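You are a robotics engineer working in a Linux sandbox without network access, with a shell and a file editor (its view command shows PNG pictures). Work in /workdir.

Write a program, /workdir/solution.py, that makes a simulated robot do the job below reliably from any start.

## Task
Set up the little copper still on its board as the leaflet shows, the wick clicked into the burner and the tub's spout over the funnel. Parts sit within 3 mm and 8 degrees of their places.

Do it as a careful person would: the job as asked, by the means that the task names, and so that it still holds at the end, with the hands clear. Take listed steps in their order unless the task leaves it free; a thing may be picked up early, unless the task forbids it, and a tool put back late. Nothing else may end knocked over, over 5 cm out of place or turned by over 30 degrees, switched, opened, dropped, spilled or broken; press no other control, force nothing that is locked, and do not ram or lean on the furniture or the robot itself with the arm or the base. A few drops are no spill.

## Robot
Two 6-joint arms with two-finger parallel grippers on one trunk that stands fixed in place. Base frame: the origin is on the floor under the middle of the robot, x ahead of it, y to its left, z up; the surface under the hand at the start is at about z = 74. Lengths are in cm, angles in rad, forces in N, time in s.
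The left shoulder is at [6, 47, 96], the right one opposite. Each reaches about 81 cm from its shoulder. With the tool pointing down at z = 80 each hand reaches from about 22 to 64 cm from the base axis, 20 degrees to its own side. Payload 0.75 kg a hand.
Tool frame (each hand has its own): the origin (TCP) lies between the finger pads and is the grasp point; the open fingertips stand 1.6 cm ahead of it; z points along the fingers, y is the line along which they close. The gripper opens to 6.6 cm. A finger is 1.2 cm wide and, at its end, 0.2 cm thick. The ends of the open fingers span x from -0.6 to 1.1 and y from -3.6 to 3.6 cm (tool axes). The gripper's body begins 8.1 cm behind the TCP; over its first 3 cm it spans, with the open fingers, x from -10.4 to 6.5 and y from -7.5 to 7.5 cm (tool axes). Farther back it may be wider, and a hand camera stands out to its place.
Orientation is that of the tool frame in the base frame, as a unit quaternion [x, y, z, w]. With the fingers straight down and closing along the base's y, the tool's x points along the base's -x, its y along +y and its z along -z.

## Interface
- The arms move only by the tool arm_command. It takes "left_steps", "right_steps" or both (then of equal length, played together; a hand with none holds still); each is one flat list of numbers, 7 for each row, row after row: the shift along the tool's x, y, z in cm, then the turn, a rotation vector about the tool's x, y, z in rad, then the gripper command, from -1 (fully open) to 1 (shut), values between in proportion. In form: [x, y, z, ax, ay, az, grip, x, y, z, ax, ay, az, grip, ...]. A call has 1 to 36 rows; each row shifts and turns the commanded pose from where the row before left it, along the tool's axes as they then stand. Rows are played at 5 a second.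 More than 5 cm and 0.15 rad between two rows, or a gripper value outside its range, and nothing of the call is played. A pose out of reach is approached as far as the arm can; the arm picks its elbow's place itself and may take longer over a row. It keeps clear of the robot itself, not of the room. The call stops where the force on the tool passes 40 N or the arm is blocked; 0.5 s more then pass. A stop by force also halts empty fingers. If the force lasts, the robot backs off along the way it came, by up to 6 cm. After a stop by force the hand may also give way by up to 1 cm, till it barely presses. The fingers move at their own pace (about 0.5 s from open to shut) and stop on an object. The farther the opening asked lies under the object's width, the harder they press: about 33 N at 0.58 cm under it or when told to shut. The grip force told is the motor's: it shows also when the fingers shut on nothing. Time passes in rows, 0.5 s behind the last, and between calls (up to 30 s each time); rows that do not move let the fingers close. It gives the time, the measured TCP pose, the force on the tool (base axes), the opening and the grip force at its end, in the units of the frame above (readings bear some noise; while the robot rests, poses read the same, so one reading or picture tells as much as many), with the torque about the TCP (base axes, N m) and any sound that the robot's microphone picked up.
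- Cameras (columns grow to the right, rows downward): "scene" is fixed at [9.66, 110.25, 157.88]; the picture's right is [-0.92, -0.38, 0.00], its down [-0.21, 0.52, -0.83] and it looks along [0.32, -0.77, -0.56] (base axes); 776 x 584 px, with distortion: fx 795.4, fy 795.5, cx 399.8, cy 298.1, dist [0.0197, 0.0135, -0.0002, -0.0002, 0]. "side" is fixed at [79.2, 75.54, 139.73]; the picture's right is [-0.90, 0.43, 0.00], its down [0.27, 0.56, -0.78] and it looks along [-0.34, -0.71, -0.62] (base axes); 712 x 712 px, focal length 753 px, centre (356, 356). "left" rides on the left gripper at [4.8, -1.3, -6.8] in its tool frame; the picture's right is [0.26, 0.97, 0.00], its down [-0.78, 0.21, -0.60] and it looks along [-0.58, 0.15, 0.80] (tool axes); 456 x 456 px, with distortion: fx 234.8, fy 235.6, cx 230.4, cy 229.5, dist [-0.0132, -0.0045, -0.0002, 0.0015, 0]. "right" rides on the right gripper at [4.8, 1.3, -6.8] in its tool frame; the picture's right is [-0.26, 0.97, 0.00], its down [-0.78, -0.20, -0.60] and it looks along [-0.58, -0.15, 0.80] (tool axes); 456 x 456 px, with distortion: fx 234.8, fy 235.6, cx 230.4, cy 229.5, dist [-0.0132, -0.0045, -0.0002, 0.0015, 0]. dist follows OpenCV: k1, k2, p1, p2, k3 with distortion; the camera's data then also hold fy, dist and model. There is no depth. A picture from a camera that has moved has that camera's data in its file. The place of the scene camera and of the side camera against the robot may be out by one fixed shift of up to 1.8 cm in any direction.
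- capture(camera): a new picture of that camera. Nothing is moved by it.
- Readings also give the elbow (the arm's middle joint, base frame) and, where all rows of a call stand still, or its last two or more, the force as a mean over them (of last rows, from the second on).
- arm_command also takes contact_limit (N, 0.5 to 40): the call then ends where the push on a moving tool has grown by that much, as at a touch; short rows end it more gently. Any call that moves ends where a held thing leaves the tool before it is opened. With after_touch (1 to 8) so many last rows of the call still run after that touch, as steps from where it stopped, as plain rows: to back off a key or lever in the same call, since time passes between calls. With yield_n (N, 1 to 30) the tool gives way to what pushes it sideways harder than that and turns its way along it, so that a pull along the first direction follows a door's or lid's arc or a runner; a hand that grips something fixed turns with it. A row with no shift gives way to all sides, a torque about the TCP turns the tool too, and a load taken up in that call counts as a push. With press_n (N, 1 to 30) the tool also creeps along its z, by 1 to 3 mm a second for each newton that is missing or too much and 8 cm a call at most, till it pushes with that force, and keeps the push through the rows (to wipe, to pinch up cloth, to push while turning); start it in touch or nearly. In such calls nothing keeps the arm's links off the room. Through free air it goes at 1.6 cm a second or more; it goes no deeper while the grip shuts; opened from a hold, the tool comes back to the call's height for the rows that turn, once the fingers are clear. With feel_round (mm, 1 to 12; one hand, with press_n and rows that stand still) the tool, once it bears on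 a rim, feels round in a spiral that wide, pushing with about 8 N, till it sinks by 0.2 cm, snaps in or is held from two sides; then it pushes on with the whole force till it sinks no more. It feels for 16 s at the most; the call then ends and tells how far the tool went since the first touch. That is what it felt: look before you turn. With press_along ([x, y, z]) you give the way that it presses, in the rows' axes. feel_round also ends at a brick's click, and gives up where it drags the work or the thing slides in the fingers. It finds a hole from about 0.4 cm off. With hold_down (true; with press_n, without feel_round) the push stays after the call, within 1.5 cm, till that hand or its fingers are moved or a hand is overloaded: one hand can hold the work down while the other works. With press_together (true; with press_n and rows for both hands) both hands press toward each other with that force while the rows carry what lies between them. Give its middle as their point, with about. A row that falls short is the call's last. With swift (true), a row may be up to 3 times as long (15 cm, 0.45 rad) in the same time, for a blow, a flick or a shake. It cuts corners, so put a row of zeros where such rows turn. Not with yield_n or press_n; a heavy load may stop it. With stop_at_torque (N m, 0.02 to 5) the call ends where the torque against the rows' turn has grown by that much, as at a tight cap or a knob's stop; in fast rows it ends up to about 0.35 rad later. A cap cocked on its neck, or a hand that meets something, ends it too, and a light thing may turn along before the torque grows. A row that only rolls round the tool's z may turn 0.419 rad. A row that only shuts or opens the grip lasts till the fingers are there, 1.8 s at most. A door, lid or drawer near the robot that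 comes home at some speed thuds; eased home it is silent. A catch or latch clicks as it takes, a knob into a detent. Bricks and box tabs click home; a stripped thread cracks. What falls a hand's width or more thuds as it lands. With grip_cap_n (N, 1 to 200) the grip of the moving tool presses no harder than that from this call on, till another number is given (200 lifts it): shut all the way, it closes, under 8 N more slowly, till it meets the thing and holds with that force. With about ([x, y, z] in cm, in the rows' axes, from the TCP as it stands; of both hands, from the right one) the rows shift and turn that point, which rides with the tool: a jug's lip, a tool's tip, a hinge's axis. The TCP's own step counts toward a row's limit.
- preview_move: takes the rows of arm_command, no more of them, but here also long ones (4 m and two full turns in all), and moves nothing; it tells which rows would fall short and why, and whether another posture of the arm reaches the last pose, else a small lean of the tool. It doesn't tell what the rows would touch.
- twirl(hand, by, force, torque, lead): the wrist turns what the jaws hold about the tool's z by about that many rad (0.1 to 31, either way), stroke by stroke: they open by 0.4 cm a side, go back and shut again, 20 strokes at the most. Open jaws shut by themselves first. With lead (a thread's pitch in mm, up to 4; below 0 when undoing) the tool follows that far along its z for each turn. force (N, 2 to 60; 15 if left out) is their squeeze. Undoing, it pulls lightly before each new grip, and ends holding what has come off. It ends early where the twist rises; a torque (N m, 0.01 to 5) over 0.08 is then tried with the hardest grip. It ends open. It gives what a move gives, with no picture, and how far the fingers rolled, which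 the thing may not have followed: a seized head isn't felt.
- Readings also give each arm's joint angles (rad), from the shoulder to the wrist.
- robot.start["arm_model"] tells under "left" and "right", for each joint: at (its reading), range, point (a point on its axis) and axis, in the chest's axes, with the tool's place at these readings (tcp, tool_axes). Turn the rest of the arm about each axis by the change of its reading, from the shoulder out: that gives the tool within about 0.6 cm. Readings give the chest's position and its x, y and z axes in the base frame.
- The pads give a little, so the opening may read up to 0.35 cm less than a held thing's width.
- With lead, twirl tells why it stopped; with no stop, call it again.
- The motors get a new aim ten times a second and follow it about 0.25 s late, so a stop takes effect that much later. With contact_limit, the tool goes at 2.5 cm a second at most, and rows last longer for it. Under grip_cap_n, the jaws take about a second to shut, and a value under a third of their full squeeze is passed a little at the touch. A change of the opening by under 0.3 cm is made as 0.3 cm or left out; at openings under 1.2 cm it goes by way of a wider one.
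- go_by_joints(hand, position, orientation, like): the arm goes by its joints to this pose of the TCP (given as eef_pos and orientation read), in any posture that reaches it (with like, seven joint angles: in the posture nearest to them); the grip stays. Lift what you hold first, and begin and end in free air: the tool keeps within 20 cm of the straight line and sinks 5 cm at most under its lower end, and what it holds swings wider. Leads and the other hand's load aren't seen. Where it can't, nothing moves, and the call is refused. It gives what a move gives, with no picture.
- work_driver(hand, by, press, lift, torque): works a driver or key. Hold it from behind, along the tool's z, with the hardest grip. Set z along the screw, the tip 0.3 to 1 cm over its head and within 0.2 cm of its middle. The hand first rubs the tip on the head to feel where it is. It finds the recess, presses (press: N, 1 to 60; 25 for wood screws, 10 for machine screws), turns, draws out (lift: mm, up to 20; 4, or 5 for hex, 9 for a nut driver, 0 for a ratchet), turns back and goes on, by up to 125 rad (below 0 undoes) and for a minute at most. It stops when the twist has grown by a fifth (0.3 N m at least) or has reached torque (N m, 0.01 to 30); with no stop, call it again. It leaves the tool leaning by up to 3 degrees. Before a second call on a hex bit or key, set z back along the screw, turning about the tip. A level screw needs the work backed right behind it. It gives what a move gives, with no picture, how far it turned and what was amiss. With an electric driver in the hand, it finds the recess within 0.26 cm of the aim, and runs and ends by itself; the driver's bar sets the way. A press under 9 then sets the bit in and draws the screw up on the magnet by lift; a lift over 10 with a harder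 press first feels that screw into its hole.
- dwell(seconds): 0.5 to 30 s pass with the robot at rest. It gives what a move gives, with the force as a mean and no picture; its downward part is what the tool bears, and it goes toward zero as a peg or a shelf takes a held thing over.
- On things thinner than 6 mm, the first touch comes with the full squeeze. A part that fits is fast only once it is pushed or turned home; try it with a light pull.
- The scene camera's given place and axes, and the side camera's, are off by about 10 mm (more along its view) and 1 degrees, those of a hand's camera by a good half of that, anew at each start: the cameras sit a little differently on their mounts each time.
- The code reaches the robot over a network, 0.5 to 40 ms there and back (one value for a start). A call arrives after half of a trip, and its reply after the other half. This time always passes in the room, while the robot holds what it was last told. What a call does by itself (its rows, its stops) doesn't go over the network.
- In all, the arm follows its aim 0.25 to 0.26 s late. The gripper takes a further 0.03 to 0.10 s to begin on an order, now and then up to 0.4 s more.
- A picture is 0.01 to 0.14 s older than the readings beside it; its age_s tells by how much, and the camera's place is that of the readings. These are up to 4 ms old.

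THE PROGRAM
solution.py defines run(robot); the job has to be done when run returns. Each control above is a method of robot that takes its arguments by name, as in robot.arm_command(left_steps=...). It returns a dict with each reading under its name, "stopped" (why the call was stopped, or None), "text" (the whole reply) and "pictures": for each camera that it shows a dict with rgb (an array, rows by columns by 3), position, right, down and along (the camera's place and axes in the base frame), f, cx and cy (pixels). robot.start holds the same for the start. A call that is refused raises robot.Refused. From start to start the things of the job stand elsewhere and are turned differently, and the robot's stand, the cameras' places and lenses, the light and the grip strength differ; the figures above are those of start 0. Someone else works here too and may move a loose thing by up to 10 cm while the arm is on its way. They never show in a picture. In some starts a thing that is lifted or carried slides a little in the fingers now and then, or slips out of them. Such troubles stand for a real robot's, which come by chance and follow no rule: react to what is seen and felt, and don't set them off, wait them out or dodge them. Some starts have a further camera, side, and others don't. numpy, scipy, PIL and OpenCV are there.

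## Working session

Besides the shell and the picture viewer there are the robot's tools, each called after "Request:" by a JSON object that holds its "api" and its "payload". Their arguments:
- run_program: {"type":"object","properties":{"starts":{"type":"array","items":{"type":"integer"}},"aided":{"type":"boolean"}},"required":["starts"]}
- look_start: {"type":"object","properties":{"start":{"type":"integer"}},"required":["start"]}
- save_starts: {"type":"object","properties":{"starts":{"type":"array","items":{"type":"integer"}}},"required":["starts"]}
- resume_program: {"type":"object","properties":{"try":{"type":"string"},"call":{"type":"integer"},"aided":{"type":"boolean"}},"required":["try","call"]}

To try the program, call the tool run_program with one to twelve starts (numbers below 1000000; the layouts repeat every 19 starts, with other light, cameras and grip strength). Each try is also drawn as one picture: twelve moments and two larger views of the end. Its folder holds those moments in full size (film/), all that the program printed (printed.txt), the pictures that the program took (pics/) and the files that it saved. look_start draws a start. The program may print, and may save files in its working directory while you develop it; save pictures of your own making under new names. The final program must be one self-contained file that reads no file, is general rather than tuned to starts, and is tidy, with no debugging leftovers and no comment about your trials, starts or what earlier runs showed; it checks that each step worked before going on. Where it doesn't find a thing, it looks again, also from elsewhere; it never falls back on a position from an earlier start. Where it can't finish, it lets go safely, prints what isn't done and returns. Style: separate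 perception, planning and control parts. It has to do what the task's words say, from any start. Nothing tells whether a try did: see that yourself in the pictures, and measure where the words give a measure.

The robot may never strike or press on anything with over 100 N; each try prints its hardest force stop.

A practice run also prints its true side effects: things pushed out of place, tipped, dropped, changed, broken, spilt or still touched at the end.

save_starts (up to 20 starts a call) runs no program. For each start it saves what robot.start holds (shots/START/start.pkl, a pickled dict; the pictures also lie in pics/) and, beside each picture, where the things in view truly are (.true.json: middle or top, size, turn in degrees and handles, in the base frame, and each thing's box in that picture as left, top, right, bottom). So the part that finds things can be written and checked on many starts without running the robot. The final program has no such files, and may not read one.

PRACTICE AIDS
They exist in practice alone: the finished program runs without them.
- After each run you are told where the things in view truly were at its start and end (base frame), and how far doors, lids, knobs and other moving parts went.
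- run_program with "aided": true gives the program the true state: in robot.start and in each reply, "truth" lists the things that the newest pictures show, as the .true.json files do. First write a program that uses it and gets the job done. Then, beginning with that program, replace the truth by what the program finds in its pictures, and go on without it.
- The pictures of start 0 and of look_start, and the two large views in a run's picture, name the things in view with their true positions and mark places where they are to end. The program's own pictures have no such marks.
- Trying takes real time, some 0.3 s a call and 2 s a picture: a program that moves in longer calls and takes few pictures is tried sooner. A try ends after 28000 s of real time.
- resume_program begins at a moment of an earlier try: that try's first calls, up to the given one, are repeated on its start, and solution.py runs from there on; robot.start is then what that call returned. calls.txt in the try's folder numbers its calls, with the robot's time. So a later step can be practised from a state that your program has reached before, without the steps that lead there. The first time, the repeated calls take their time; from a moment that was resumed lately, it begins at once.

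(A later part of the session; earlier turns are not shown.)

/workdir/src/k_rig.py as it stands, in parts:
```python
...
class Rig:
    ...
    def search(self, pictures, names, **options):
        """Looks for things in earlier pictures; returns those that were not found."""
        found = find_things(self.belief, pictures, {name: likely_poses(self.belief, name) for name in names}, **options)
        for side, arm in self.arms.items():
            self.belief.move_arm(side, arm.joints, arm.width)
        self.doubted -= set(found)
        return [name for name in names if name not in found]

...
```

```bash
cd /workdir && cat src/j_arm.py src/k_rig.py src/e_belief.py; cat dev/ev.py; cat dev/util.py
```

```text
# =====================================================================================
# Control: driving the soft joints
# =====================================================================================


def grip_for(opening):
    return float(np.clip(1 - 2 * opening / OPEN, -1, 1))


class Arm:
    """Plays moves as rows of arm_command, leading each joint by the lag that its friction causes."""

    ROW_SHIFT, ROW_TURN = 4.6, 0.14
    BAND = np.array([2.5, 20, 8, 3, 3, 3]) * 1e-3
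    BACK_OFF = np.array([14, 0, 28, 0, 0, 0]) * 1e-3

    def __init__(self, robot, side):
        self.robot, self.side, self.linkage = robot, side, Linkage.nominal(side)
        self.grip, self.way, self.aim_known = -1.0, np.zeros(6), False
        self.sag, self.bias = np.array([0, -10, 0, 0, 0, 0]) * 1e-3, np.zeros(3)
        self.take(robot.start)
        self.aim = self.linkage.tool(self.joints - self.lag(self.joints, 0))

    def take(self, reply):
        self.reply = reply
        rough = self.linkage.tool(np.array(reply[self.side + "_joint angles"])[[0, 1, 3, 4, 5, 6]])
        self.joints = self.linkage.solve(pose(reply[self.side + "_eef_pos"] + self.bias, rough[:3, :3]))
        self.width = reply[self.side + "_gripper_width"]

    def refine(self, tool):
        """Takes the finer tool pose that a picture's data give; later readings are shifted to agree with it."""
        self.joints, self.bias = self.linkage.solve(tool), tool[:3, 3] - self.reply[self.side + "_eef_pos"]

    @property
    def tool(self):
        return self.linkage.tool(self.joints)

    @property
    def aim_joints(self):
        return self.linkage.solve(self.aim)

    def lag(self, joints, way):
        """How far from its aim each joint comes to rest, after moving this way."""
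        stretch = 30 * (np.sin(joints[..., 1] + Linkage.BEND) + np.sin(joints[..., 1] + joints[..., 2]))
        return self.sag - way * self.BAND + np.multiply.outer(stretch, [0, 0.0007, 0, 0, 0, 0])

    def restate_aim(self):
        """Tells the robot its aim outright, since rows count from an aim that a stop may have changed."""
        self.aim_known = False
        with suppress(self.robot.Refused):
            self.take(self.robot.go_by_joints(hand=self.side, position=self.aim[:3, 3].tolist(),
                                              orientation=Rotation.from_matrix(self.aim[:3, :3]).as_quat().tolist(),
                                              like=np.insert(self.aim_joints, 2, 0).tolist()))
            self.aim_known = True

    def rows_through(self, aims):
        rows = []
        for aim in aims:
            step = inverse(self.aim) @ aim
            shift, turn = step[:3, 3].round(2), rot_log(step[:3, :3]).round(5)
            rows.append([*shift.tolist(), *turn.tolist(), self.grip])
            self.aim = self.aim @ pose(shift, rot_exp(turn))
        return rows

    def rows_to(self, joints, pace=1.0):
        start = self.aim_joints
        for count in range(1, 400):
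            aims = self.linkage.tool(np.linspace(start, joints, count + 1))
            steps = inverse(aims[:-1]) @ aims[1:]
            if max(np.linalg.norm(steps[:, :3, 3], axis=1).max() / self.ROW_SHIFT,
                   np.linalg.norm(rot_log(steps[:, :3, :3]), axis=1).max() / self.ROW_TURN) < pace:
                break
        return self.rows_through(aims[1:])

    def send(self, rows, **options):
        """Plays rows; after a stop the arm is told to stay where it is."""
        for first in range(0, len(rows), 36):
            steps = [number for row in rows[first:first + 36] for number in row]
            self.take(self.robot.arm_command(**{self.side + "_steps": steps}, **options))
            if self.reply["stopped"] or "out of reach" in self.reply["text"]:
                reason = self.reply["stopped"] or "out of reach"
                self.way = np.zeros(6)
                self.aim = self.linkage.tool(self.joints - self.lag(self.joints, 0))
                self.restate_aim()
                raise Trouble(f"the {self.side} arm stopped: {reason}")
        if not self.aim_known:
            self.restate_aim()

    def follow(self, path, pace=1.0):
        """Moves the joints' readings along a path through free air."""
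        path = np.array(path)
        steps = np.diff(np.r_[[self.joints], path], axis=0)
        ways = np.clip(steps / (0.25 * self.BAND), -1, 1)
        self.send([row for aim in path - self.lag(path, ways) for row in self.rows_to(aim, pace)])
        self.way = ways[-1]
        surprise = self.joints - self.aim_joints - self.lag(self.joints, self.way)
        self.sag = self.sag + np.abs(self.way) * [0.3, 0.7, 0.7, 0.2, 0.2, 0.2] * surprise

    def inch(self, step, tip=(0, 0, 0), tolerance=0.045):
        """A short, exact step of a point on the tool. The big joints always end going one way, so their lag cancels."""
        goal = nudged(self.tool, step)
        wrists = self.linkage.frames(np.array([self.joints - self.BACK_OFF, self.joints]))[4][:, :3, 3]
        back = wrists[0] - wrists[1]
        if step[3:].any() or step[2] > 0.15 or self.way[:3].min() < 1:
            self.follow(self.linkage.solve(shifted(goal, [0.5 * back + 0.8 * UP, 0 * UP])))
        for gain in (1, 0.8, 0.6, 0.6, 0.6):
            error = apply(goal, tip) - apply(self.tool, tip)
            if (np.linalg.norm(error[:2]) < tolerance and error[2] > -0.15) or error[2] > 0.35:
                break
            aim = shifted(self.aim, np.r_[gain * error[:2], min(error[2], 0)])
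            self.send(self.rows_through(shifted(aim, [back, back, 0 * UP])))

    def slide(self, shift, **options):
        """Goes on slowly without turning, as down into a hole. The first joint loses its lead, or it would creep on."""
        waist = self.linkage.sign * np.cross(UP, self.tool[:3, 3] - self.linkage.base[:3, 3])
        shift = shift - 0.5 * self.way[0] * self.BAND[0] * waist
        self.way[0] = 0
        count = int(np.linalg.norm(shift) / 0.35) + 1
        self.send(self.rows_through(shifted(self.aim, np.linspace(0, shift, count + 1)[1:])), **options)

    def press_until_click(self, most=33.0):
        """Pushes straight down, harder and harder, and lets off again; tells whether a click was heard."""
        aim, spot, clicked = self.aim, self.tool[:2, 3], False
        for _ in range(20):
            self.slide(np.r_[0.8 * (spot - self.tool[:2, 3]), -0.34])
            clicked = any(line.startswith("heard") and ("snap" in line or "click" in line)
                          for line in self.reply["text"].splitlines())
            if clicked or np.linalg.norm(self.reply[self.side + "_contact_force"]) > most:
                break
        self.slide(aim[:3, 3] + UP - self.aim[:3, 3])
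        self.way = np.zeros(6)
        return clicked

    def set_opening(self, opening, force=200.0):
        self.grip = grip_for(opening)
        self.send([[0, 0, 0, 0, 0, 0, self.grip]], grip_cap_n=force)

# =====================================================================================
# Control: both arms with their cameras, moving about and looking
# =====================================================================================

ALIKE = ("thermometer", "sieve", "funnel")


class Rig:
    """Keeps the belief in step with the arms; doubted lists the things that did not show where they should."""

    def __init__(self, robot):
        self.robot, self.belief, self.mounts = robot, Belief(), {}
        self.arms = {side: Arm(robot, side) for side in SIDES}
        self.doubted, self.searches, self.times_sought = set(), -1, Counter()
        for side, arm in self.arms.items():
            self.mounts[side] = inverse(arm.tool) @ Picture(side, robot.start["pictures"][side]).told
            self.belief.add_arm(side, arm.joints, self.mounts[side])
            with self.moving(side):
                arm.restate_aim()

    @contextmanager
    def moving(self, side):
        """Lends out an arm, and tells the belief afterwards where it has got to."""
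        try:
            yield self.arms[side]
        finally:
            self.belief.move_arm(side, self.arms[side].joints, self.arms[side].width)

    def held(self, side):
        return next((name for name in self.belief.things() if self.belief.parent[name] == side), None)

    def picture(self, side):
        picture = Picture(side, self.robot.capture(camera=side)["pictures"][side])
        with self.moving(side) as arm:
            arm.refine(picture.told @ inverse(self.mounts[side]))
        picture.arms = {name: (arm.joints, arm.width) for name, arm in self.arms.items()}
        return picture

    def look(self, sides, watched):
        """Updates the belief from these cameras; returns each thing's best score."""
        scores = track(self.belief, [self.picture(side) for side in sides], watched)
        self.doubted = {name for name in self.doubted | set(scores)
                        if scores.get(name, 0) < (SURE if name in self.doubted else 0.5)}
        return scores

    def glide(self, side, tool, pace=0.5):
        """Moves the tool along a straight line, as far as the arm reaches."""
        linkage, start = self.belief.linkage(side), self.belief.pose(side)
        step = difference(tool, start)
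        path = linkage.solve(nudged(start, np.linspace(0, step, int(np.linalg.norm(step) / 2.5) + 2)[1:]))
        path = list(takewhile(lambda joints: linkage.room(joints, eased=True) > -0.03, path))
        if path:
            with self.moving(side) as arm:
                arm.follow(path, pace)

    def rise(self, side, least=0.0):
        """Lifts a hand, and what it holds, straight up out of the things around it."""
        space, tool, width = Space(self.belief, side), self.belief.pose(side), self.arms[side].width
        heights = max(least, CRUISE - space.lowest(self.belief.joints[side][None], width)[0]) + np.arange(10)
        spare = space.clearance(space.linkage.solve(shifted(tool, np.outer(heights, UP))), width)
        height = heights[np.argmax(spare >= min(0.4, spare.max()))]
        if height > 0.8:
            self.glide(side, shifted(tool, height * UP))

    def travel(self, side, postures, opening=None):
        """Goes to the first of these postures; the other arm makes way if it is near any of them."""
        other = other_side(side)
        self.rise(side)
        if Space(self.belief, side).crowded(postures, self.belief.joints[other]):
            self.park(other)
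        try:
            self._route(side, postures[0], opening)
        except NoWay:
            self.park(other)
            self._get_through(side, postures[0], opening)

    def _route(self, side, goal, opening, berth=1.5, pace=0.7):
        space = Space(self.belief, side, [self.belief.joints[other_side(side)]])
        with self.moving(side) as arm:
            path = space.route(arm.joints, goal, max(arm.width, opening or 0), berth)
            if opening is not None:
                arm.grip = grip_for(opening)
            arm.follow(path, pace)

    def _get_through(self, side, goal, opening):
        """Takes a wide route if there is one, or else slowly a narrow one."""
        try:
            self._route(side, goal, opening)
        except NoWay:
            self._route(side, goal, opening, 0.3, 0.25)

    def park(self, side):
        linkage = self.arms[side].linkage
        joints = linkage.solve(pose((30, -40 * linkage.sign, 103), tool_axes(0, 0.1)))
        if effort(joints, self.arms[side].joints) > 0.05:
            self.rise(side)
            self._get_through(side, joints, None)

    def take_view(self, side, target, subjects, **wishes):
        """Brings a free hand's camera to a view of a point; tells whether there is one."""
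        busy = [self.belief.joints[other_side(side)], *wishes.pop("busy", [])]
        joints = None if self.held(side) else plan_view(self.belief, side, target, subjects, busy, **wishes)[1]
        if joints is None:
            return False
        try:
            self.rise(side)
            self._route(side, joints, OPEN)
        except NoWay:
            return False
        return True

    def new_survey(self):
        """Each search gets views of its own."""
        self.searches += 1
        return Survey(self.searches)

    def survey(self, plan, count=5):
        """Pictures of the table from above, by the free hands."""
        pictures = []
        for side in (side for side in SIDES if not self.held(side)):
            self.park(other_side(side))
            for _ in range(count):
                view = plan.next_view(self.belief, side)
                if view:
                    self.travel(side, view[0][None], view[1])
                    pictures.append(self.picture(side))
                    plan.note(self.belief, side)
        return pictures

    def vantages(self, name, distance):
        """Brings a camera to one side of a thing, then to another; yields the hand whose camera is there.

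        A thing that lies is seen from higher up, and broadside first, so that both its ends show.
        """
        place, count = self.belief.pose(name), 0
        target, (across, slope) = place[:3, 3], (None, 0.55) if upright(place) else (place[:3, 2], 0.9)
        sides = sorted(SIDES, key=lambda side: np.linalg.norm(Linkage.nominal(side).base[:3, 3] - target))
        for side in (sides[0], sides[0], sides[1], sides[1]):
            if count < 2 and not self.held(side):
                self.park(other_side(side))
                if self.take_view(side, target, [name], across=across, distance=distance, slope=slope):
                    across, count = target - self.belief.pose((side, "camera"))[:3, 3], count + 1
                    yield side

    def still_there(self, name):
        """Whether a closer look shows a thing about where it is believed to be."""
        return any(self.look([side], [name]).get(name, 0) > 0.6 for side in self.vantages(name, 20))

    def search(self, pictures, names, **options):
        """Looks for things in earlier pictures; returns those that were not found."""
        found = find_things(self.belief, pictures, {name: likely_poses(self.belief, name) for name in names}, **options)
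        for side, arm in self.arms.items():
            self.belief.move_arm(side, arm.joints, arm.width)
        self.doubted -= set(found)
        return [name for name in names if name not in found]

    def find_lost(self, names):
        """Finds those of these things again that are in doubt and stand on the table; returns them."""
        lost = [name for name in names if name in self.doubted and self.belief.parent.get(name) is None]
        for name in lost:
            self.find_again(name)
        return lost

    def find_near(self, name):
        """Looks for a thing where it was last seen, then around there; tells whether it was found."""
        pictures = []
        for distance in (16, 28):
            pictures += [self.picture(side) for side in self.vantages(name, distance)]
            if pictures and not self.search(pictures, [name], tipped=True, nearby=True):
                return True
        return False

    def find_again(self, name):
        """Looks for a thing near its last place, then all over the table; if it lies, it gets a closer look.

        Every third search for the same thing begins with the whole table, in case the finds nearby were false.
        """
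        self.times_sought[name] += 1
        if name in self.belief.shape and self.times_sought[name] % 3 and self.find_near(name):
            return
        plan = self.new_survey()
        for _ in range(2):
            if not self.search(self.survey(plan, 4), [name], tipped=True):
                if upright(self.belief.pose(name)) or self.find_near(name):
                    return
        self.doubted.add(name)
        raise Trouble(f"the {name} is not to be found")

# =====================================================================================
# Perception: one Kalman filter for the arms' true shape, the cameras' mounts and the things' poses
# =====================================================================================


class Belief:
    """A tree of frames: things ride on the table (None), on a hand (its side's name) or on another thing."""

    SHOULDER = (0.6, 0.6, 0.5, 0.006, 0.006, 0.006)
    OFFSETS = (0.008, 0.01, 0.012, 0.03, 0.03, 0.03)
    SLACK = np.array([1.5, 2.5, 2.5, 3.5, 3.5, 3.5]) * 1e-3
    MOUNT = (0.5, 0.5, 0.6, 0.009, 0.009, 0.009)

    def __init__(self):
        self.value, self.parent, self.block, self.shape = {}, {}, {}, {}
        self.joints, self.failed_grips = {}, {}
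        self.cov, self.table_edges = np.zeros((0, 0)), np.zeros((0, 3))

    def branch(self):
        """A copy to try something on."""
        other = copy(self)
        other.__dict__ = {key: item.copy() for key, item in self.__dict__.items()}
        return other

    def adopt(self, other):
        self.__dict__ = other.__dict__

    def put(self, name, value, spread, parent=None):
        """Sets a frame anew; spread is its uncertainty along and about its own axes."""
        if name not in self.block:
            self.block[name] = slice(len(self.cov), len(self.cov) + 6)
            self.cov = np.pad(self.cov, (0, 6))
        self.value[name], self.parent[name] = value, parent
        self.cov[self.block[name]] = self.cov[:, self.block[name]] = 0
        self.loosen(name, spread)

    def loosen(self, name, spread, axes=np.eye(6)):
        self.cov[self.block[name], self.block[name]] += (axes * np.square(spread)) @ axes.T

    def add_arm(self, side, joints, mount):
        self.joints[side] = joints
        self.put((side, "shoulder"), Linkage.nominal(side).base, self.SHOULDER)
        self.put((side, "offsets"), np.zeros(6), self.OFFSETS)
        self.put((side, "slack"), np.zeros(6), self.SLACK)
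        self.put((side, "camera"), mount, self.MOUNT, side)

    def shake(self, name, spread):
        """Adds uncertainty along and about the base's axes."""
        self.loosen(name, spread, np.kron(np.eye(2), self.pose(name)[:3, :3].T))

    def add_thing(self, name, place, spread=np.zeros(6), parent=None):
        self.put(name, inverse(self.pose(parent)) @ place, np.zeros(6), parent)
        self.shape[name] = SHAPES[name]
        self.shake(name, spread)

    def move_arm(self, side, joints, width):
        """The joints' slack changes the more, the farther they turn."""
        kept = np.exp(-np.abs(joints - self.joints[side]) / 0.25)
        block = self.block[side, "slack"]
        self.value[side, "slack"] = self.value[side, "slack"] * kept
        self.cov[block] *= kept[:, None]
        self.cov[:, block] *= kept
        self.loosen((side, "slack"), self.SLACK * np.sqrt(1 - kept ** 2))
        self.joints[side] = joints
        for sign, shape in FINGERS.items():
            self.put((side, sign), pose((0, sign * width / 2, 0)), (0, 0.02, 0, 0, 0, 0), side)
            self.shape[side, sign] = shape

    def recall(self, picture):
        """Puts the arms as they stood for this picture."""
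        for side, (joints, width) in picture.arms.items():
            self.move_arm(side, joints, width)

    def forget(self, name):
        self.shape.pop(name, None)

    def hand_over(self, name, parent):
        """Lets a thing ride on another frame from now on."""
        place, block = self.pose(name), self.block[name]
        change = np.eye(len(self.cov))
        change[block] = inverse(adjoint(place[:3, 3], place[:3, :3])) @ (self.slopes(name) - self.slopes(parent))
        self.cov = change @ self.cov @ change.T
        self.value[name], self.parent[name] = inverse(self.pose(parent)) @ place, parent

    def linkage(self, side):
        return replace(Linkage.nominal(side), base=self.value[side, "shoulder"],
                       offsets=self.value[side, "offsets"] + self.value[side, "slack"])

    def pose(self, name):
        if name in SIDES:
            return self.linkage(name).tool(self.joints[name])
        return pose() if name is None else self.pose(self.parent[name]) @ self.value[name]

    def chain(self, name):
        """A frame, the one that it rides on, and so on."""
        return [] if name is None else [name] + self.chain(self.parent.get(name))

    def root(self, name):
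        """The hand that carries a thing, or else the thing on the table that does."""
        return self.chain(name)[-1]

    def things(self):
        return [name for name in self.shape if name in SHAPES]

    def bodies(self):
        """Everything that can hide something or be in the way, as shapes with poses."""
        bodies = {name: (shape, self.pose(name)) for name, shape in self.shape.items()}
        for side in SIDES:
            frames = self.linkage(side).frames(self.joints[side])
            bodies.update({(side, "upper"): (LIMB, frames[1]), (side, "fore"): (LIMB, frames[2]),
                           (side, "palm"): (PALMS[side], frames[5])})
        return bodies

    def inland(self, points):
        """How far points lie within the table's edges."""
        return -(points[:, :2] @ self.table_edges[:, :2].T + self.table_edges[:, 2]).max(1)

    def solids(self, skip=()):
        return [(solid, place @ solid.place) for name, (shape, place) in self.bodies().items()
                if name not in skip for solid in shape]

    def slopes(self, name):
        """How a frame's twist follows from a change of the filter's state."""
        if name is None:
            return np.zeros((6, len(self.cov)))
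        if name in SIDES:
            result = self.slopes((name, "shoulder"))
            for part in ("offsets", "slack"):
                result[:, self.block[name, part]] = self.linkage(name).twists(self.joints[name])
            return result
        result, place = self.slopes(self.parent[name]), self.pose(name)
        result[:, self.block[name]] = adjoint(place[:3, 3], place[:3, :3])
        return result

    def relative(self, name, other):
        """How a frame's step against another frame follows from a change of the state."""
        return inverse(adjoint(self.pose(name)[:3, 3])) @ (self.slopes(name) - self.slopes(other))

    def learn(self, slopes, noise, weights, pull):
        """Takes in a measurement of slopes @ state + noise, given in information form."""
        reach = self.cov @ slopes.T
        gain = reach @ inverse(np.eye(len(slopes)) + weights @ (slopes @ reach + noise))
        self.cov = self.cov - gain @ weights @ reach.T
        self.cov = (self.cov + self.cov.T) / 2
        state = gain @ pull
        for name, value in self.value.items():
            step = state[self.block[name]]
            self.value[name] = value + step if value.ndim == 1 else value @ nudged(pose(), step)
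# errors of the parts against the board's plan and against their bases; python dev/ev.py RUN...
exec(open('/workdir/dev/util.py').read())
def judge(T):
    B=Belief(); out=[]
    for n,p in T.items(): B.add_thing(n,p)
    for n,s in SEATS.items():
        if n not in T: out.append(n[:3]+' ??'); continue
        ideal=seat_pose(foreseen(B,n),s); e=misplacement(n,ideal,T[n]); r=seat_error(B,n,s)
        a,b,t=np.linalg.norm(e[:3]),np.linalg.norm(r[:3]),np.linalg.norm(e[3:])/DEG
        out.append('%s%s %.0f/%.0f'%('**' if max(a,b)>.26 or t>5 else '',n[:3],100*a,100*b)+(' %.0f°'%t if t>2 else ''))
    return ' '.join(out)
if __name__=='__main__':
  for run in sys.argv[1:]:
    print(run,judge(pickle.load(open(f'/workdir/runs/{run}/truth.pkl','rb'))))
exec(open('/workdir/dev/load.py').read())
sys.path.insert(0,'/workdir/dev')
np.set_printoptions(precision=2,suppress=True,linewidth=200)
from sheet import sheet
SHORT={'plug':'wick'}
def truth_poses(T):
    out={}
    for t in T:
        n=t['name'].split()[-1]; n=SHORT.get(n,n)
        if n not in SHAPES: continue
        c=np.array(t['centre']); R=rot_z(t['yaw']*DEG); p=np.r_[c[:2],t['foot_top_z'][0]]
        if n=='tub': p=p-2.1*R[:,0]
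        if n=='sieve': p=p+[0,0,.13]
        if n=='leaflet': p=p-9.65*R[:,1]; p[2]=74
        if n=='wick' and t['tilt']: R=R@rot_y(-t['tilt']*DEG); p=c-1.3*R[:,2]
        out[n]=pose(p,R)
    return out
def draw(pic,o,centre=None,half=228,zoom=1.4,gain=1.,r=12):
    im=cv2.convertScaleAbs(pic.rgb[...,::-1].copy(),alpha=gain)
    if centre is None: centre=pic.size/2
    M=np.array([[-zoom,0,zoom*(half+centre[0])],[0,-zoom,zoom*(half+centre[1])]],float)
    im=cv2.warpAffine(im,M,(int(2*half*zoom),)*2,flags=cv2.INTER_CUBIC)
    if o is not None:
      for p,c in zip(o.pixels,o.contour):
        q=M[:,:2]@p+M[:,2]
        if (q>-5).all() and (q<2*half*zoom+5).all(): cv2.circle(im,tuple((q*16).astype(int).tolist()),r,(255,255,0) if c else (255,0,255),-1,cv2.LINE_AA,4)
    return im
def overlay(B,pic,names=None,**k):
    bodies={n:b for n,b in B.bodies().items() if n!=(pic.side,'palm')}
    return draw(pic,Outline(pic,B.pose((pic.side,'camera')),bodies,names or list(B.shape)),**k)
def jr(r,h): return np.array(r[h+'_joint angles'])[[0,1,3,4,5,6]]
def load_survey(path):
    D=pickle.load(open(path,'rb')); st=D['start']; B=Belief(); M={}
    for h in SIDES:
        M[h]=inverse(Linkage.nominal(h).tool(jr(st,h)))@Picture(h,st['pictures'][h]).told; B.add_arm(h,jr(st,h),M[h]); B.move_arm(h,jr(st,h),6.6)
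    for s in D['shots']:
        h=s['side']; s['P']=Picture(h,s['pic']); s['joints'][h]=Linkage.nominal(h).solve(s['P'].told@inverse(M[h]))
    def at(s):
        for h in SIDES: B.move_arm(h,s['joints'][h],s['width'][h])
    for s in D['shots'][1:]+D['shots'][:1]:
        at(s); h=s['side']; f=Fit(B,s['P'],[(h,1),(h,-1)])
        if min(f.scores.values())>.85: f.commit()
    T={}
    for s in [st]+D['shots']: T.update(truth_poses(s['truth']))
    return D,B,at,T
def prep(k):
    D,B,at,T=load_survey(f'/workdir/runs/016_start{k}/survey.pkl'); pics=[]
    for s in D['shots']: s['P'].arms={h:(s['joints'][h],s['width'][h]) for h in SIDES}; pics.append(s['P'])
    return B,pics,T
import json
class U(pickle.Unpickler):
    def find_class(s,m,n): return globals()[n] if n in globals() and not m.startswith(('numpy','scipy')) else super().find_class(m,n)
def load_state(path):
    S=U(open('/workdir/runs/'+path,'rb')).load(); B=Belief(); B.__dict__=S['B']
    B.shape={n:SHAPES[n] if n in SHAPES else FINGERS[n[1]] for n in B.shape}
    B.__dict__.setdefault('table_edges',np.array([(-1,0,28.5 if int(path.split('/')[0].split('start')[1])%19 in (0,13,16) else 24.5),(1,0,-75),(0,-1,-50),(0,1,-66.)]))
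    return B,S
def load_pic(run,tag,B,S,width=6.6,other=None):
    d=json.load(open(f'/workdir/runs/{run}/pics/{tag}.json')); d['rgb']=cv2.imread(f'/workdir/runs/{run}/pics/{tag}.png')[...,::-1].copy()
    h=tag.split('_')[1]; p=Picture(h,d); o=other_side(h)
    p.arms={h:(Linkage.nominal(h).solve(p.told@inverse(S['mounts'][h])),width),o:(B.joints[o] if other is None else other,6.6)}
    return p
def load_pics(run,tags,B,S):
    pics=[]
    for t in tags:
        best=None
        for w in (1.,3.5,6.6):
            o=other_side(t.split('_')[1]); L=Linkage.nominal(o)
            p=load_pic(run,t,B,S,w,L.solve(pose((30,-40*L.sign,103),tool_axes(0,.1)))); b=B.branch(); b.recall(p)
            sc=sum(Fit(b,p,[(p.side,1),(p.side,-1)]).scores.values())
            if best is None or sc>best[0]: best=(sc,p)
        pics.append(best[1])
    return pics
def survey_tags(run): return sorted(f[:-4] for f in os.listdir(f'/workdir/runs/{run}/pics') if f.endswith('.png') and not f.startswith('000'))[:10]

def angle_between(a, b):
    return np.arccos(np.clip((unit(a) * unit(b)).sum(-1), -1, 1))
def _doubt(self, name, other):
    slopes = self.relative(name, other)[:3]
    return np.sqrt(np.linalg.eigvalsh(slopes @ self.cov @ slopes.T)[-1])
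Belief.doubt=_doubt
```

```bash
cd /workdir && wc -l runs/063_start442/calls.txt && head -5 runs/063_start442/calls.txt | cut -c1-250 && grep -n "grip_cap\|capture" runs/063_start442/calls.txt | wc -l; grep "grip_cap" runs/063_start442/calls.txt | cut -c1-140 | head -60; for r in $(ls -d runs/05[0-9]_* runs/04[5-9]_*); do [ -f $r/truth.pkl ] && echo -n "$r "; done
```

```text
811 runs/063_start442/calls.txt
1 0.8 s go_by_joints
2 1.5 s go_by_joints
3 4.0 s arm_command
4 6.1 s arm_command
5 6.1 s capture
394
runs/045_start247 runs/045_start250 runs/045_start259 runs/045_start263 runs/047_start2 runs/048_start222 runs/050_start112 runs/050_start127 runs/050_start137 runs/050_start300 runs/050_start301 runs/050_start302 runs/050_start303 runs/050_start305 runs/053_start300 runs/054_start112 runs/054_start127 runs/054_start301 runs/054_start307 runs/054_start310 runs/054_start324 runs/054_start331 runs/054_start335 runs/055_start402 runs/055_start403 runs/055_start404 runs/055_start405 runs/055_start411 runs/055_start412 runs/055_start415 runs/055_start416 runs/056_start400 runs/056_start401 runs/056_start406 runs/056_start407 runs/056_start408 runs/056_start409 runs/056_start410 runs/056_start413 runs/056_start414 runs/056_start417 runs/056_start418 runs/056_start421 runs/057_start411 runs/058_start400 runs/059_start409 
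```

```bash
cd /workdir && for r in $(ls -d runs/0[3-5][0-9]_*); do [ -f $r/truth.pkl ] && python - "$r" <<'F'
import sys,pickle
T=pickle.load(open(sys.argv[1]+'/truth.pkl','rb'))
if len(T)>10: print(sys.argv[1].split('/')[1],end=' ')
F
done > /tmp/aided.txt; cat /tmp/aided.txt; echo; python dev/ev.py $(cat /tmp/aided.txt) | cut -c1-220 | tail -40
```

```text
032_start10 032_start11 032_start16 032_start3 037_start0 037_start11 037_start16 037_start4 040_start1 040_start5 040_start6 040_start8 042_start222 042_start223 042_start224 042_start227 043_start13 043_start15 043_start2 043_start9 044_start236 044_start239 044_start243 044_start244 045_start247 045_start250 045_start259 045_start263 047_start2 048_start222 050_start112 050_start127 050_start137 050_start300 050_start301 050_start302 050_start303 050_start305 053_start300 054_start112 054_start127 054_start301 054_start307 054_start310 054_start324 054_start331 054_start335 055_start402 055_start403 055_start404 055_start405 055_start411 055_start412 055_start415 055_start416 056_start400 056_start401 056_start406 056_start407 056_start408 056_start409 056_start410 056_start413 056_start414 056_start417 056_start418 056_start421 057_start411 058_start400 059_start409 
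050_start112 bur 11/11 **wic 3326/3316 90° **tri 2125/2125 **boi 2003/1880 **sie 2039/1608 **hel 4078/2119 **fla 2581/2581 **fun 3994/2153 **pil 2058/2058 **tub 4200/2289 145° **coi 3348/1716 **pip 2470/2025 **the 2937/1
050_start127 bur 11/11 wic 13/7 tri 8/8 boi 2/10 sie 13/13 hel 11/10 fla 10/10 fun 16/14 pil 1/1 tub 11/10 coi 2/11 pip 2/5 the 10/10
050_start137 bur 10/10 wic 12/7 tri 9/9 boi 5/10 sie 19/16 hel 14/10 fla 1/1 fun 15/14 pil 3/3 tub 7/9 coi 4/10 pip 10/5 the 15/9
050_start300 bur 17/17 wic 19/7 tri 17/17 boi 17/0 **sie 28/16 hel 11/10 fla 14/14 fun 25/14 pil 12/12 **tub 9/8 6° coi 11/19 pip 11/1 the 13/8
050_start301 bur 21/21 wic 22/7 tri 11/11 boi 11/0 sie 20/16 hel 21/10 fla 9/9 fun 13/10 pil 5/5 tub 4/1 coi 5/9 pip 8/5 the 14/3
050_start302 bur 14/14 wic 16/7 tri 14/14 boi 4/10 sie 14/16 hel 11/10 fla 10/10 fun 14/10 pil 10/10 tub 7/14 coi 17/10 pip 7/5 the 8/10
050_start303 bur 16/16 wic 17/7 tri 6/6 boi 14/20 sie 22/16 hel 14/0 fla 14/14 fun 17/10 pil 3/3 tub 12/14 coi 20/10 pip 4/7 the 11/14
050_start305 bur 11/11 wic 13/7 tri 2/2 boi 12/10 **sie 33/26 hel 24/20 fla 3/3 fun 10/10 pil 10/10 tub 7/6 3° coi 11/18 pip 14/5 the 15/7
053_start300 bur 17/17 wic 19/7 tri 17/17 boi 17/0 **sie 28/16 hel 11/10 fla 14/14 fun 25/14 pil 10/10 tub 4/13 coi 4/8 **pip 2531/2526 6° **the 4080/3750
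054_start112 bur 4/4 wic 8/7 tri 19/19 boi 12/10 sie 14/19 hel 12/0 fla 10/10 fun 17/14 pil 7/7 tub 3/10 coi 12/14 pip 11/10 the 3/12
054_start127 bur 11/11 wic 13/7 tri 8/8 boi 18/10 sie 25/16 hel 18/0 fla 10/10 fun 16/14 pil 1/1 tub 9/8 2° coi 10/14 pip 10/11 the 7/10
054_start301 bur 15/15 wic 17/7 tri 5/5 boi 15/10 sie 18/19 hel 17/10 fla 5/5 fun 16/14 pil 11/11 tub 19/8 coi 24/12 pip 17/5 **the 26/14
054_start307 bur 12/12 wic 14/7 tri 2/2 boi 2/0 sie 17/16 hel 2/0 fla 8/8 fun 13/10 pil 9/9 tub 9/0 3° coi 10/14 pip 2/5 the 12/12
054_start310 bur 14/14 wic 15/7 tri 3/3 boi 12/10 sie 17/13 hel 3/10 fla 9/9 fun 17/14 pil 7/7 tub 16/12 3° coi 16/6 pip 4/7 the 6/8
054_start324 bur 16/16 wic 18/7 tri 2/2 boi 2/0 sie 18/16 hel 2/0 fla 7/7 fun 12/10 pil 4/4 tub 4/5 coi 12/10 pip 6/5 the 5/7
054_start331 bur 4/4 wic 8/7 tri 4/4 boi 4/0 sie 14/13 hel 4/0 fla 0/0 fun 14/14 pil 7/7 tub 4/3 coi 12/11 pip 12/7 the 13/10
054_start335 bur 10/10 wic 12/7 tri 4/4 boi 8/10 sie 15/13 hel 7/14 fla 12/12 fun 16/14 pil 12/12 tub 19/9 coi 4/16 pip 13/11 the 12/7
055_start402 bur 8/8 wic 11/7 tri 11/11 boi 11/0 sie 8/14 hel 11/0 fla 8/8 fun 13/10 pil 13/13 tub 2/15 coi 10/11 pip 10/14 the 7/3
055_start403 bur 10/10 wic 12/7 tri 5/5 boi 6/10 sie 5/10 hel 9/14 fla 1/1 fun 14/14 pil 7/7 tub 6/13 coi 7/13 pip 5/1 the 8/8
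055_start404 bur 12/12 wic 14/7 tri 10/10 boi 8/14 sie 18/10 hel 12/10 fla 1/1 fun 14/14 pil 4/4 tub 9/11 2° coi 6/11 pip 17/11 **the 27/13
055_start405 bur 23/23 wic 24/7 tri 14/14 boi 21/14 sie 25/10 hel 21/0 fla 10/10 fun 14/10 pil 8/8 tub 6/4 3° coi 7/6 pip 8/5 the 13/8
055_start411 bur 8/8 wic 11/7 tri 8/8 boi 16/10 sie 8/10 hel 16/0 fla 22/22 fun 24/14 pil 11/11 **tub 4219/4229 43° **coi 3336/4060 **pip 2723/3134 56° **the 3585/735
055_start412 bur 2/2 wic 7/7 tri 2/2 boi 8/10 sie 12/10 hel 18/10 fla 8/8 fun 13/10 pil 9/9 tub 17/15 coi 22/12 pip 10/5 2° the 7/9
055_start415 bur 14/14 wic 16/7 tri 1/1 boi 15/14 sie 23/10 hel 23/10 fla 17/17 fun 13/17 pil 5/5 tub 14/11 coi 5/17 pip 8/7 the 23/12
055_start416 bur 17/17 wic 19/7 tri 11/11 boi 21/14 sie 26/10 hel 21/0 fla 0/0 fun 14/14 pil 12/12 tub 6/16 coi 7/13 pip 12/1 the 10/4
056_start400 bur 16/16 wic 18/7 tri 8/8 boi 2/10 sie 11/10 hel 2/0 fla 3/3 fun 15/14 pil 4/4 tub 8/8 coi 4/8 pip 6/5 the 5/10
056_start401 bur 4/4 **wic 1290/1287 90° **tri 1690/1690 **boi 3169/2449 **sie 4450/2916 **hel 3263/2064 **fla 2495/2495 **fun 1604/1139 **pil 3054/3054 **tub 2257/1336 79° **coi 4302/3027 **pip 2598/1262 **the 2903/1194
056_start406 bur 16/16 wic 18/7 tri 12/12 boi 11/10 sie 12/10 hel 12/10 fla 11/11 fun 11/17 pil 10/10 tub 7/16 coi 6/12 pip 8/11 the 3/5
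056_start407 bur 19/19 wic 20/7 tri 11/11 boi 21/10 sie 21/0 hel 11/10 fla 10/10 fun 10/14 pil 10/10 tub 14/6 coi 21/19 pip 20/7 the 11/12
056_start408 bur 6/6 wic 9/7 tri 8/8 boi 8/0 sie 8/0 hel 17/10 fla 4/4 fun 15/14 pil 3/3 tub 8/6 coi 3/6 pip 9/5 the 19/12
056_start409 bur 14/14 wic 16/7 tri 0/0 boi 0/0 sie 14/14 hel 10/10 fla 14/14 fun 24/14 pil 14/14 tub 16/3 2° coi 10/13 pip 10/7 the 10/12
056_start410 bur 12/12 wic 14/7 tri 9/9 boi 12/10 sie 9/10 hel 9/10 fla 10/10 fun 14/10 pil 11/11 tub 18/7 coi 2/17 pip 10/15 the 11/3
056_start413 bur 10/10 wic 12/7 tri 0/0 boi 10/10 sie 10/0 hel 10/0 fla 10/10 fun 10/14 pil 0/0 tub 10/10 coi 10/2 pip 2/7 the 10/6
056_start414 bur 4/4 wic 8/7 tri 11/11 boi 11/0 sie 21/14 hel 20/10 fla 0/0 fun 17/17 pil 3/3 tub 2/5 5° coi 20/20 pip 11/10 the 13/4
056_start417 bur 16/16 wic 17/7 tri 6/6 boi 4/10 sie 11/10 hel 4/0 fla 0/0 fun 14/14 pil 3/3 tub 10/10 coi 12/10 pip 12/7 the 11/0
056_start418 bur 14/14 wic 16/7 tri 0/0 boi 10/10 sie 10/20 hel 0/10 fla 14/14 fun 17/10 pil 0/0 tub 3/3 2° **coi 1713/1715 **pip 2583/2704 2° **the 2899/1785
056_start421 bur 8/8 **wic 2099/2106 90° **tri 3513/3513 **boi 3619/1952 **sie 5935/2948 **hel 5484/1906 **fla 3449/3449 **fun 3294/1015 **pil 3405/3405 **tub 5512/2451 33° **coi 3790/3552 **pip 2258/3294 174° **the 3378
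057_start411 bur 8/8 wic 11/7 tri 8/8 boi 16/10 sie 8/10 hel 4/14 fla 22/22 fun 24/14 pil 11/11 tub 17/6 coi 19/14 pip 16/7 the 23/11
058_start400 bur 16/16 wic 18/7 tri 8/8 boi 2/10 sie 11/10 hel 9/10 fla 3/3 fun 15/14 pil 4/4 tub 14/10 coi 4/10 pip 14/10 the 18/4
059_start409 bur 14/14 wic 16/7 tri 0/0 boi 0/0 sie 10/10 hel 10/10 fla 14/14 fun 24/14 pil 14/14 tub 16/3 2° coi 10/13 pip 10/10 the 10/0
```

View /workdir/start0/pics/000_side.png

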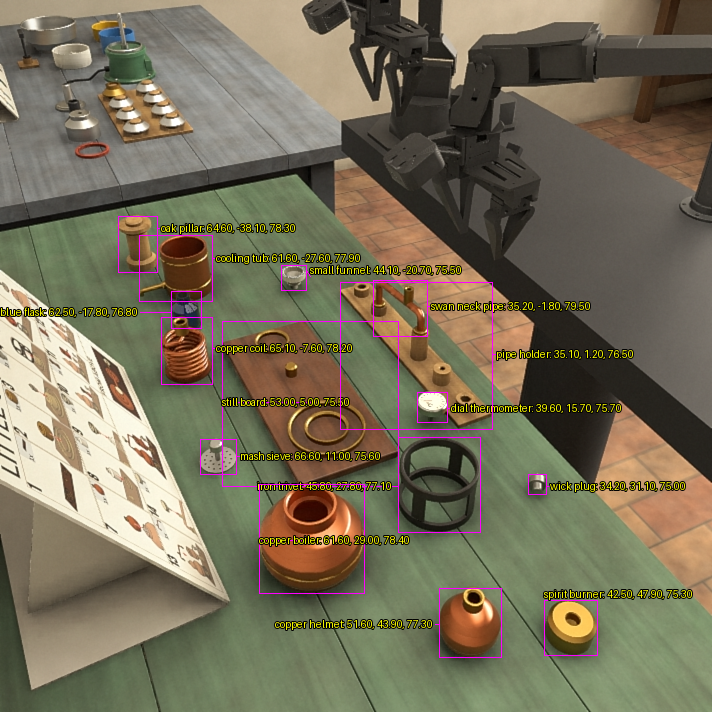

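```bash
cd /workdir && ls start0 start0/pics; grep -h "settle\|^.*lower\|release\|opening" runs/056_start407/log.txt | cut -c1-170 | head -70
```

```text
start0:
pics

start0/pics:
000_left.json
000_left.png
000_right.json
000_right.png
000_scene.json
000_scene.png
000_side.json
000_side.png
 143.2 c60   opening 0.00 -> 4.49
 170.4 c86    lower h-0.15 lack [ 0.07  0.03 -0.17] tilt [-0.3 -0.3 -0. ] doubt 0.02 true [ 0.06 -0.07 -0.15] F [ 2. -1.  4.]
 170.4 c86   release burner seat(board ) ['right', 'left'] <<run_path>.Site object at 0x7fc175e3d9b0>
 172.1 c87    opening 5.80 -> 5.80
 176.8 c93    settle burner [ 0.06  0.01 -0.01 -0.18 -0.19 -0.  ]
 176.8 c93  settle burner [ 0.06  0.01  0.   -0.   -0.   -0.  ]
 198.1 c111   opening 0.00 -> 1.85
 219.8 c132    lower h0.35 lack [0.1  0.06 0.2 ] tilt [-0.5 -0.1 -0. ] doubt 0.03  F [-3.  3.  4.]
 219.8 c132   release wick seat(burner ) ['right', 'left'] <<run_path>.Site object at 0x7fc175db83b0>
 221.4 c133    opening 3.20 -> 3.23
 225.8 c139    settle wick [ 0.01  0.06 -0.08  1.47  0.06  0.  ]
 225.8 c139  settle wick [ 0.01  0.06 -0.08  0.   -0.   -0.  ]
 240.9 c150   opening 1.00 -> 1.05
 260.6 c170   opening 0.00 -> 0.42
 285.8 c196    lower h-0.15 lack [-0.03 -0.06 -0.19] tilt [ 0.5 -0.4  0. ] doubt 0.02 true [-0.04 -0.07 -0.15] F [0. 0. 1.]
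 285.8 c196   release trivet seat(board ) ['right', 'left'] <<run_path>.Site object at 0x7fc175dbb2f0>
 287.5 c197    opening 1.58 -> 1.62
 292.7 c203    settle trivet [-0.04 -0.12  0.    0.02 -0.07  0.  ]
 292.7 c203  settle trivet [-0.04 -0.12  0.    0.   -0.    0.  ]
 304.3 c216   opening 0.00 -> 5.23
 334.5 c254    lower h-0.15 lack [-0.08 -0.   -0.19] tilt [-0.1  0.8 -0. ] doubt 0.04 true [-0.01 -0.12 -0.15] F [ 1. -3.  3.]
 334.5 c254   release boiler seat(trivet ) ['right', 'left'] <<run_path>.Site object at 0x7fc175dbbd10>
 336.0 c255    opening 6.48 -> 6.43
 340.3 c261    settle boiler [-0.07  0.03  0.    0.04  0.22 -0.  ]
 340.3 c261  settle boiler [-0.07  0.03  0.   -0.    0.   -0.  ]
 352.7 c273   opening 0.00 -> 1.36
 379.9 c298    lower h0.90 lack [ 0.02 -0.06  0.07] tilt [-0.8 -0.2 -0. ] doubt 0.03 true [ 0.08 -0.02  0.1 ] F [ 3. -3.  3.]
 381.6 c301    lower h-0.15 lack [-0.01 -0.   -0.14] tilt [-0.8 -0.3 -0. ] doubt 0.03 true [ 0.08 -0.02 -0.15] F [ 2. -2.  7.]
 381.6 c301   release sieve seat(boiler ) ['right', 'left'] <<run_path>.Site object at 0x7fc175db8950>
 383.2 c302    opening 2.68 -> 2.67
 387.9 c308    settle sieve [ 0.03 -0.    0.01 -0.14 -0.49 -0.  ]
 387.9 c308  settle sieve [ 0.03 -0.    0.   -0.   -0.   -0.  ]
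 397.5 c319   opening 0.00 -> 1.83
 424.7 c344    lower h0.30 lack [0.01 0.   0.13] tilt [-1.1 -1.  -0. ] doubt 0.03 true [-0.02  0.08  0.3 ] F [ 2. -2.  3.]
 426.0 c347    lower h-0.15 lack [-0.01  0.03 -0.23] tilt [-0.7 -0.8 -0. ] doubt 0.03 true [-0.12  0.08 -0.15] F [ 1. -2.  8.]
 426.0 c347   release helmet seat(boiler ) ['right', 'left'] <<run_path>.Site object at 0x7fc175db92e0>
 427.5 c348    opening 3.08 -> 3.13
 432.6 c354    settle helmet [-0.02  0.04 -0.02  0.1  -0.04  0.  ]
 432.6 c354  settle helmet [-0.02  0.04  0.    0.   -0.    0.  ]
 449.8 c373   opening 0.00 -> 3.93
 477.9 c402    lower h-0.15 lack [ 0.04 -0.05 -0.24] tilt [-0.   0.9 -0. ] doubt 0.03 true [ 0.1  -0.03 -0.15] F [1. 0. 3.]
 477.9 c402   release flask seat(board ) ['left', 'right'] <<run_path>.Site object at 0x7fc175db8950>
 479.6 c403    opening 5.20 -> 5.23
 484.6 c409    settle flask [ 0.08  0.01 -0.03 -0.12  0.   -0.  ]
 484.6 c409  settle flask [ 0.08  0.01  0.   -0.   -0.   -0.  ]
 494.3 c420   opening 0.00 -> 3.70
 510.4 c441    lower h0.50 lack [ 0.05 -0.09 -0.05] tilt [-0.7  0.5  0. ] doubt 0.03 true [ 0.05 -0.12  0.  ] F [2. 1. 4.]
 512.1 c444    lower h-0.15 lack [ 0.1  -0.09 -0.1 ] tilt [-0.8  0.7  0. ] doubt 0.03 true [ 0.05 -0.12 -0.05] F [0. 1. 6.]
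 512.1 c444   release funnel seat(flask ) ['left', 'right'] <<run_path>.Site object at 0x7fc175db92e0>
 513.7 c445    opening 5.00 -> 5.00
 518.3 c451    settle funnel [ 0.07 -0.07  0.05 -0.3   0.82 -0.  ]
 518.3 c451  settle funnel [ 0.07 -0.07  0.    0.    0.   -0.  ]
 530.9 c463   opening 0.00 -> 5.04
 572.6 c505    lower h1.10 lack [ 0.02 -0.02 -0.24] tilt [1.1 0.3 0. ] doubt 0.02 true [ 0.07 -0.13 -0.2 ] F [2. 1. 3.]
 574.9 c508    lower h-0.15 lack [-0.01 -0.06 -0.18] tilt [1.  0.3 0. ] doubt 0.02 true [-0.03 -0.23 -0.15] F [ 0. -1.  8.]
 574.9 c508   release pillar seat(board ) ['left', 'right'] <<run_path>.Site object at 0x7fc175dbb2f0>
 576.5 c509    opening 6.40 -> 6.43
 581.7 c515    settle pillar [-0.01 -0.03 -0.01 -0.1  -0.02 -0.  ]
 581.7 c515  settle pillar [-0.01 -0.03 -0.   -0.   -0.   -0.  ]
 594.2 c530   opening 0.00 -> 0.32
 623.0 c557    lower h-0.15 lack [ 0.05 -0.08 -0.21] tilt [-0.2 -0.7 -0.5] doubt 0.03 true [-0.08 -0.05 -0.15] F [0. 1. 2.]
 623.0 c557   release tub seat(pillar ) ['left', 'right'] <<run_path>.Site object at 0x7fc175db84d0>
 624.7 c558    opening 1.49 -> 1.49
 629.1 c564    settle tub [ 0.06 -0.01  0.   -0.08 -0.1  -0.53]
 629.1 c564  settle tub [ 0.06 -0.01  0.    0.   -0.   -0.53]
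 642.3 c577   opening 0.00 -> 1.85
 667.0 c604    lower h6.18 lack [-0.   -0.11 -0.08] tilt [ 0.3  0.7 -0. ] doubt 0.03 true [ 0.16 -0.16  0.  ] F [3. 4. 2.]
 669.2 c607    lower h4.68 lack [ 0.06 -0.05 -0.11] tilt [ 0.6  0.5 -0. ] doubt 0.03 true [ 0.16 -0.16 -0.1 ] F [3. 4. 2.]
 671.4 c610    lower h3.18 lack [ 0.09 -0.02 -0.41] tilt [ 0.6  0.4 -0. ] doubt 0.03 true [ 0.16 -0.06 -0.4 ] F [2. 2. 2.]
 673.8 c613    lower h1.68 lack [ 0.08 -0.07 -0.36] tilt [ 0.3  0.8 -0. ] doubt 0.04 true [ 0.16 -0.16 -0.3 ] F [-0.  1.  3.]
```

```bash
cd /workdir && cat > dev/stat_place.py <<'F'
import re,glob,numpy as np,collections,sys
np.set_printoptions(precision=3,suppress=True,linewidth=200)
vec=lambda s:np.array(s.split(),float)
D=collections.defaultdict(list)
for f in sorted(sum((glob.glob(f'/workdir/runs/{p}_*/log.txt') for p in sys.argv[1:]),[])):
    last=st=None; rel=None
    for l in open(f):
        m=re.search(r'steer h\S+ lack \[(.*?)\]',l)
        if m: st=vec(m[1])
        m=re.search(r'lower h\S+ lack \[(.*?)\]',l)
        if m: last=vec(m[1])
        m=re.search(r'release (\w+) seat\((\w+) .*?\[(.*?)\]',l)
        if m: rel=m[1] if m[2]!='None' and not (m[2]=='holder') else None; side=m[3].split()[-1].strip("'")
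        m=re.search(r'settle (\w+) \[(.*?)\]',l)
        if m and rel==m[1]: D[rel].append(np.r_[st[:2],last[:2],vec(m[2])[:2],side=='left']); rel=None
n=lambda a:np.linalg.norm(a,axis=1)
for k,v in D.items():
    v=np.array(v); print('%-12s n%3d'%(k,len(v)),*['%s rms %.3f p90 %.2f max %.2f |'%(t,np.sqrt((n(a)**2).mean()),np.percentile(n(a),90),n(a).max()) for t,a in (('steer',v[:,:2]),('low',v[:,2:4]),('settle',v[:,4:6]),('release',v[:,4:6]-v[:,2:4]))], 'mean L',v[v[:,6]==1,4:6].mean(0),'R',v[v[:,6]==0,4:6].mean(0))
F
python dev/stat_place.py '04[5-9]' '05[0-9]' 2>/dev/null
```

```text
burner       n 42 steer rms 0.172 p90 0.19 max 0.74 | low rms 0.081 p90 0.13 max 0.15 | settle rms 0.084 p90 0.12 max 0.18 | release rms 0.065 p90 0.08 max 0.25 | mean L [0.023 0.009] R [nan nan]
wick         n 39 steer rms 0.076 p90 0.06 max 0.34 | low rms 0.110 p90 0.15 max 0.20 | settle rms 0.051 p90 0.07 max 0.13 | release rms 0.131 p90 0.17 max 0.23 | mean L [-0.018  0.023] R [-0.007  0.013]
trivet       n 38 steer rms 0.102 p90 0.22 max 0.27 | low rms 0.092 p90 0.14 max 0.17 | settle rms 0.077 p90 0.10 max 0.16 | release rms 0.050 p90 0.07 max 0.08 | mean L [-0.028  0.028] R [nan nan]
boiler       n 38 steer rms 0.061 p90 0.06 max 0.23 | low rms 0.108 p90 0.17 max 0.22 | settle rms 0.094 p90 0.14 max 0.18 | release rms 0.048 p90 0.07 max 0.09 | mean L [-0.01   0.054] R [nan nan]
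sieve        n 37 steer rms 0.056 p90 0.06 max 0.18 | low rms 0.114 p90 0.18 max 0.20 | settle rms 0.089 p90 0.13 max 0.15 | release rms 0.078 p90 0.11 max 0.21 | mean L [0.002 0.024] R [nan nan]
helmet       n 37 steer rms 0.055 p90 0.06 max 0.17 | low rms 0.089 p90 0.12 max 0.16 | settle rms 0.056 p90 0.09 max 0.10 | release rms 0.071 p90 0.10 max 0.12 | mean L [0.006 0.027] R [nan nan]
flask        n 37 steer rms 0.071 p90 0.09 max 0.23 | low rms 0.070 p90 0.10 max 0.13 | settle rms 0.074 p90 0.10 max 0.12 | release rms 0.048 p90 0.07 max 0.09 | mean L [ 0.047 -0.02 ] R [0.026 0.015]
funnel       n 37 steer rms 0.168 p90 0.19 max 0.78 | low rms 0.106 p90 0.15 max 0.16 | settle rms 0.091 p90 0.13 max 0.17 | release rms 0.057 p90 0.10 max 0.14 | mean L [0.033 0.047] R [ 0.029 -0.028]
pillar       n 37 steer rms 0.127 p90 0.26 max 0.43 | low rms 0.072 p90 0.10 max 0.13 | settle rms 0.052 p90 0.08 max 0.09 | release rms 0.036 p90 0.05 max 0.09 | mean L [0.017 0.025] R [ 0.005 -0.023]
tub          n 38 steer rms 0.094 p90 0.15 max 0.36 | low rms 0.094 p90 0.13 max 0.19 | settle rms 0.075 p90 0.11 max 0.14 | release rms 0.070 p90 0.10 max 0.17 | mean L [0.011 0.026] R [ 0.019 -0.02 ]
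coil         n 37 steer rms 0.071 p90 0.09 max 0.25 | low rms 0.108 p90 0.16 max 0.19 | settle rms 0.117 p90 0.16 max 0.24 | release rms 0.065 p90 0.10 max 0.18 | mean L [-0.018  0.019] R [-0.033 -0.049]
pipe         n 38 steer rms 0.053 p90 0.06 max 0.15 | low rms 0.069 p90 0.09 max 0.12 | settle rms 0.066 p90 0.09 max 0.12 | release rms 0.072 p90 0.11 max 0.14 | mean L [ 0.031 -0.019] R [0.016 0.016]
thermometer  n 38 steer rms 0.044 p90 0.06 max 0.12 | low rms 0.063 p90 0.09 max 0.12 | settle rms 0.064 p90 0.10 max 0.13 | release rms 0.058 p90 0.09 max 0.11 | mean L [-0.005 -0.022] R [0.    0.015]
```

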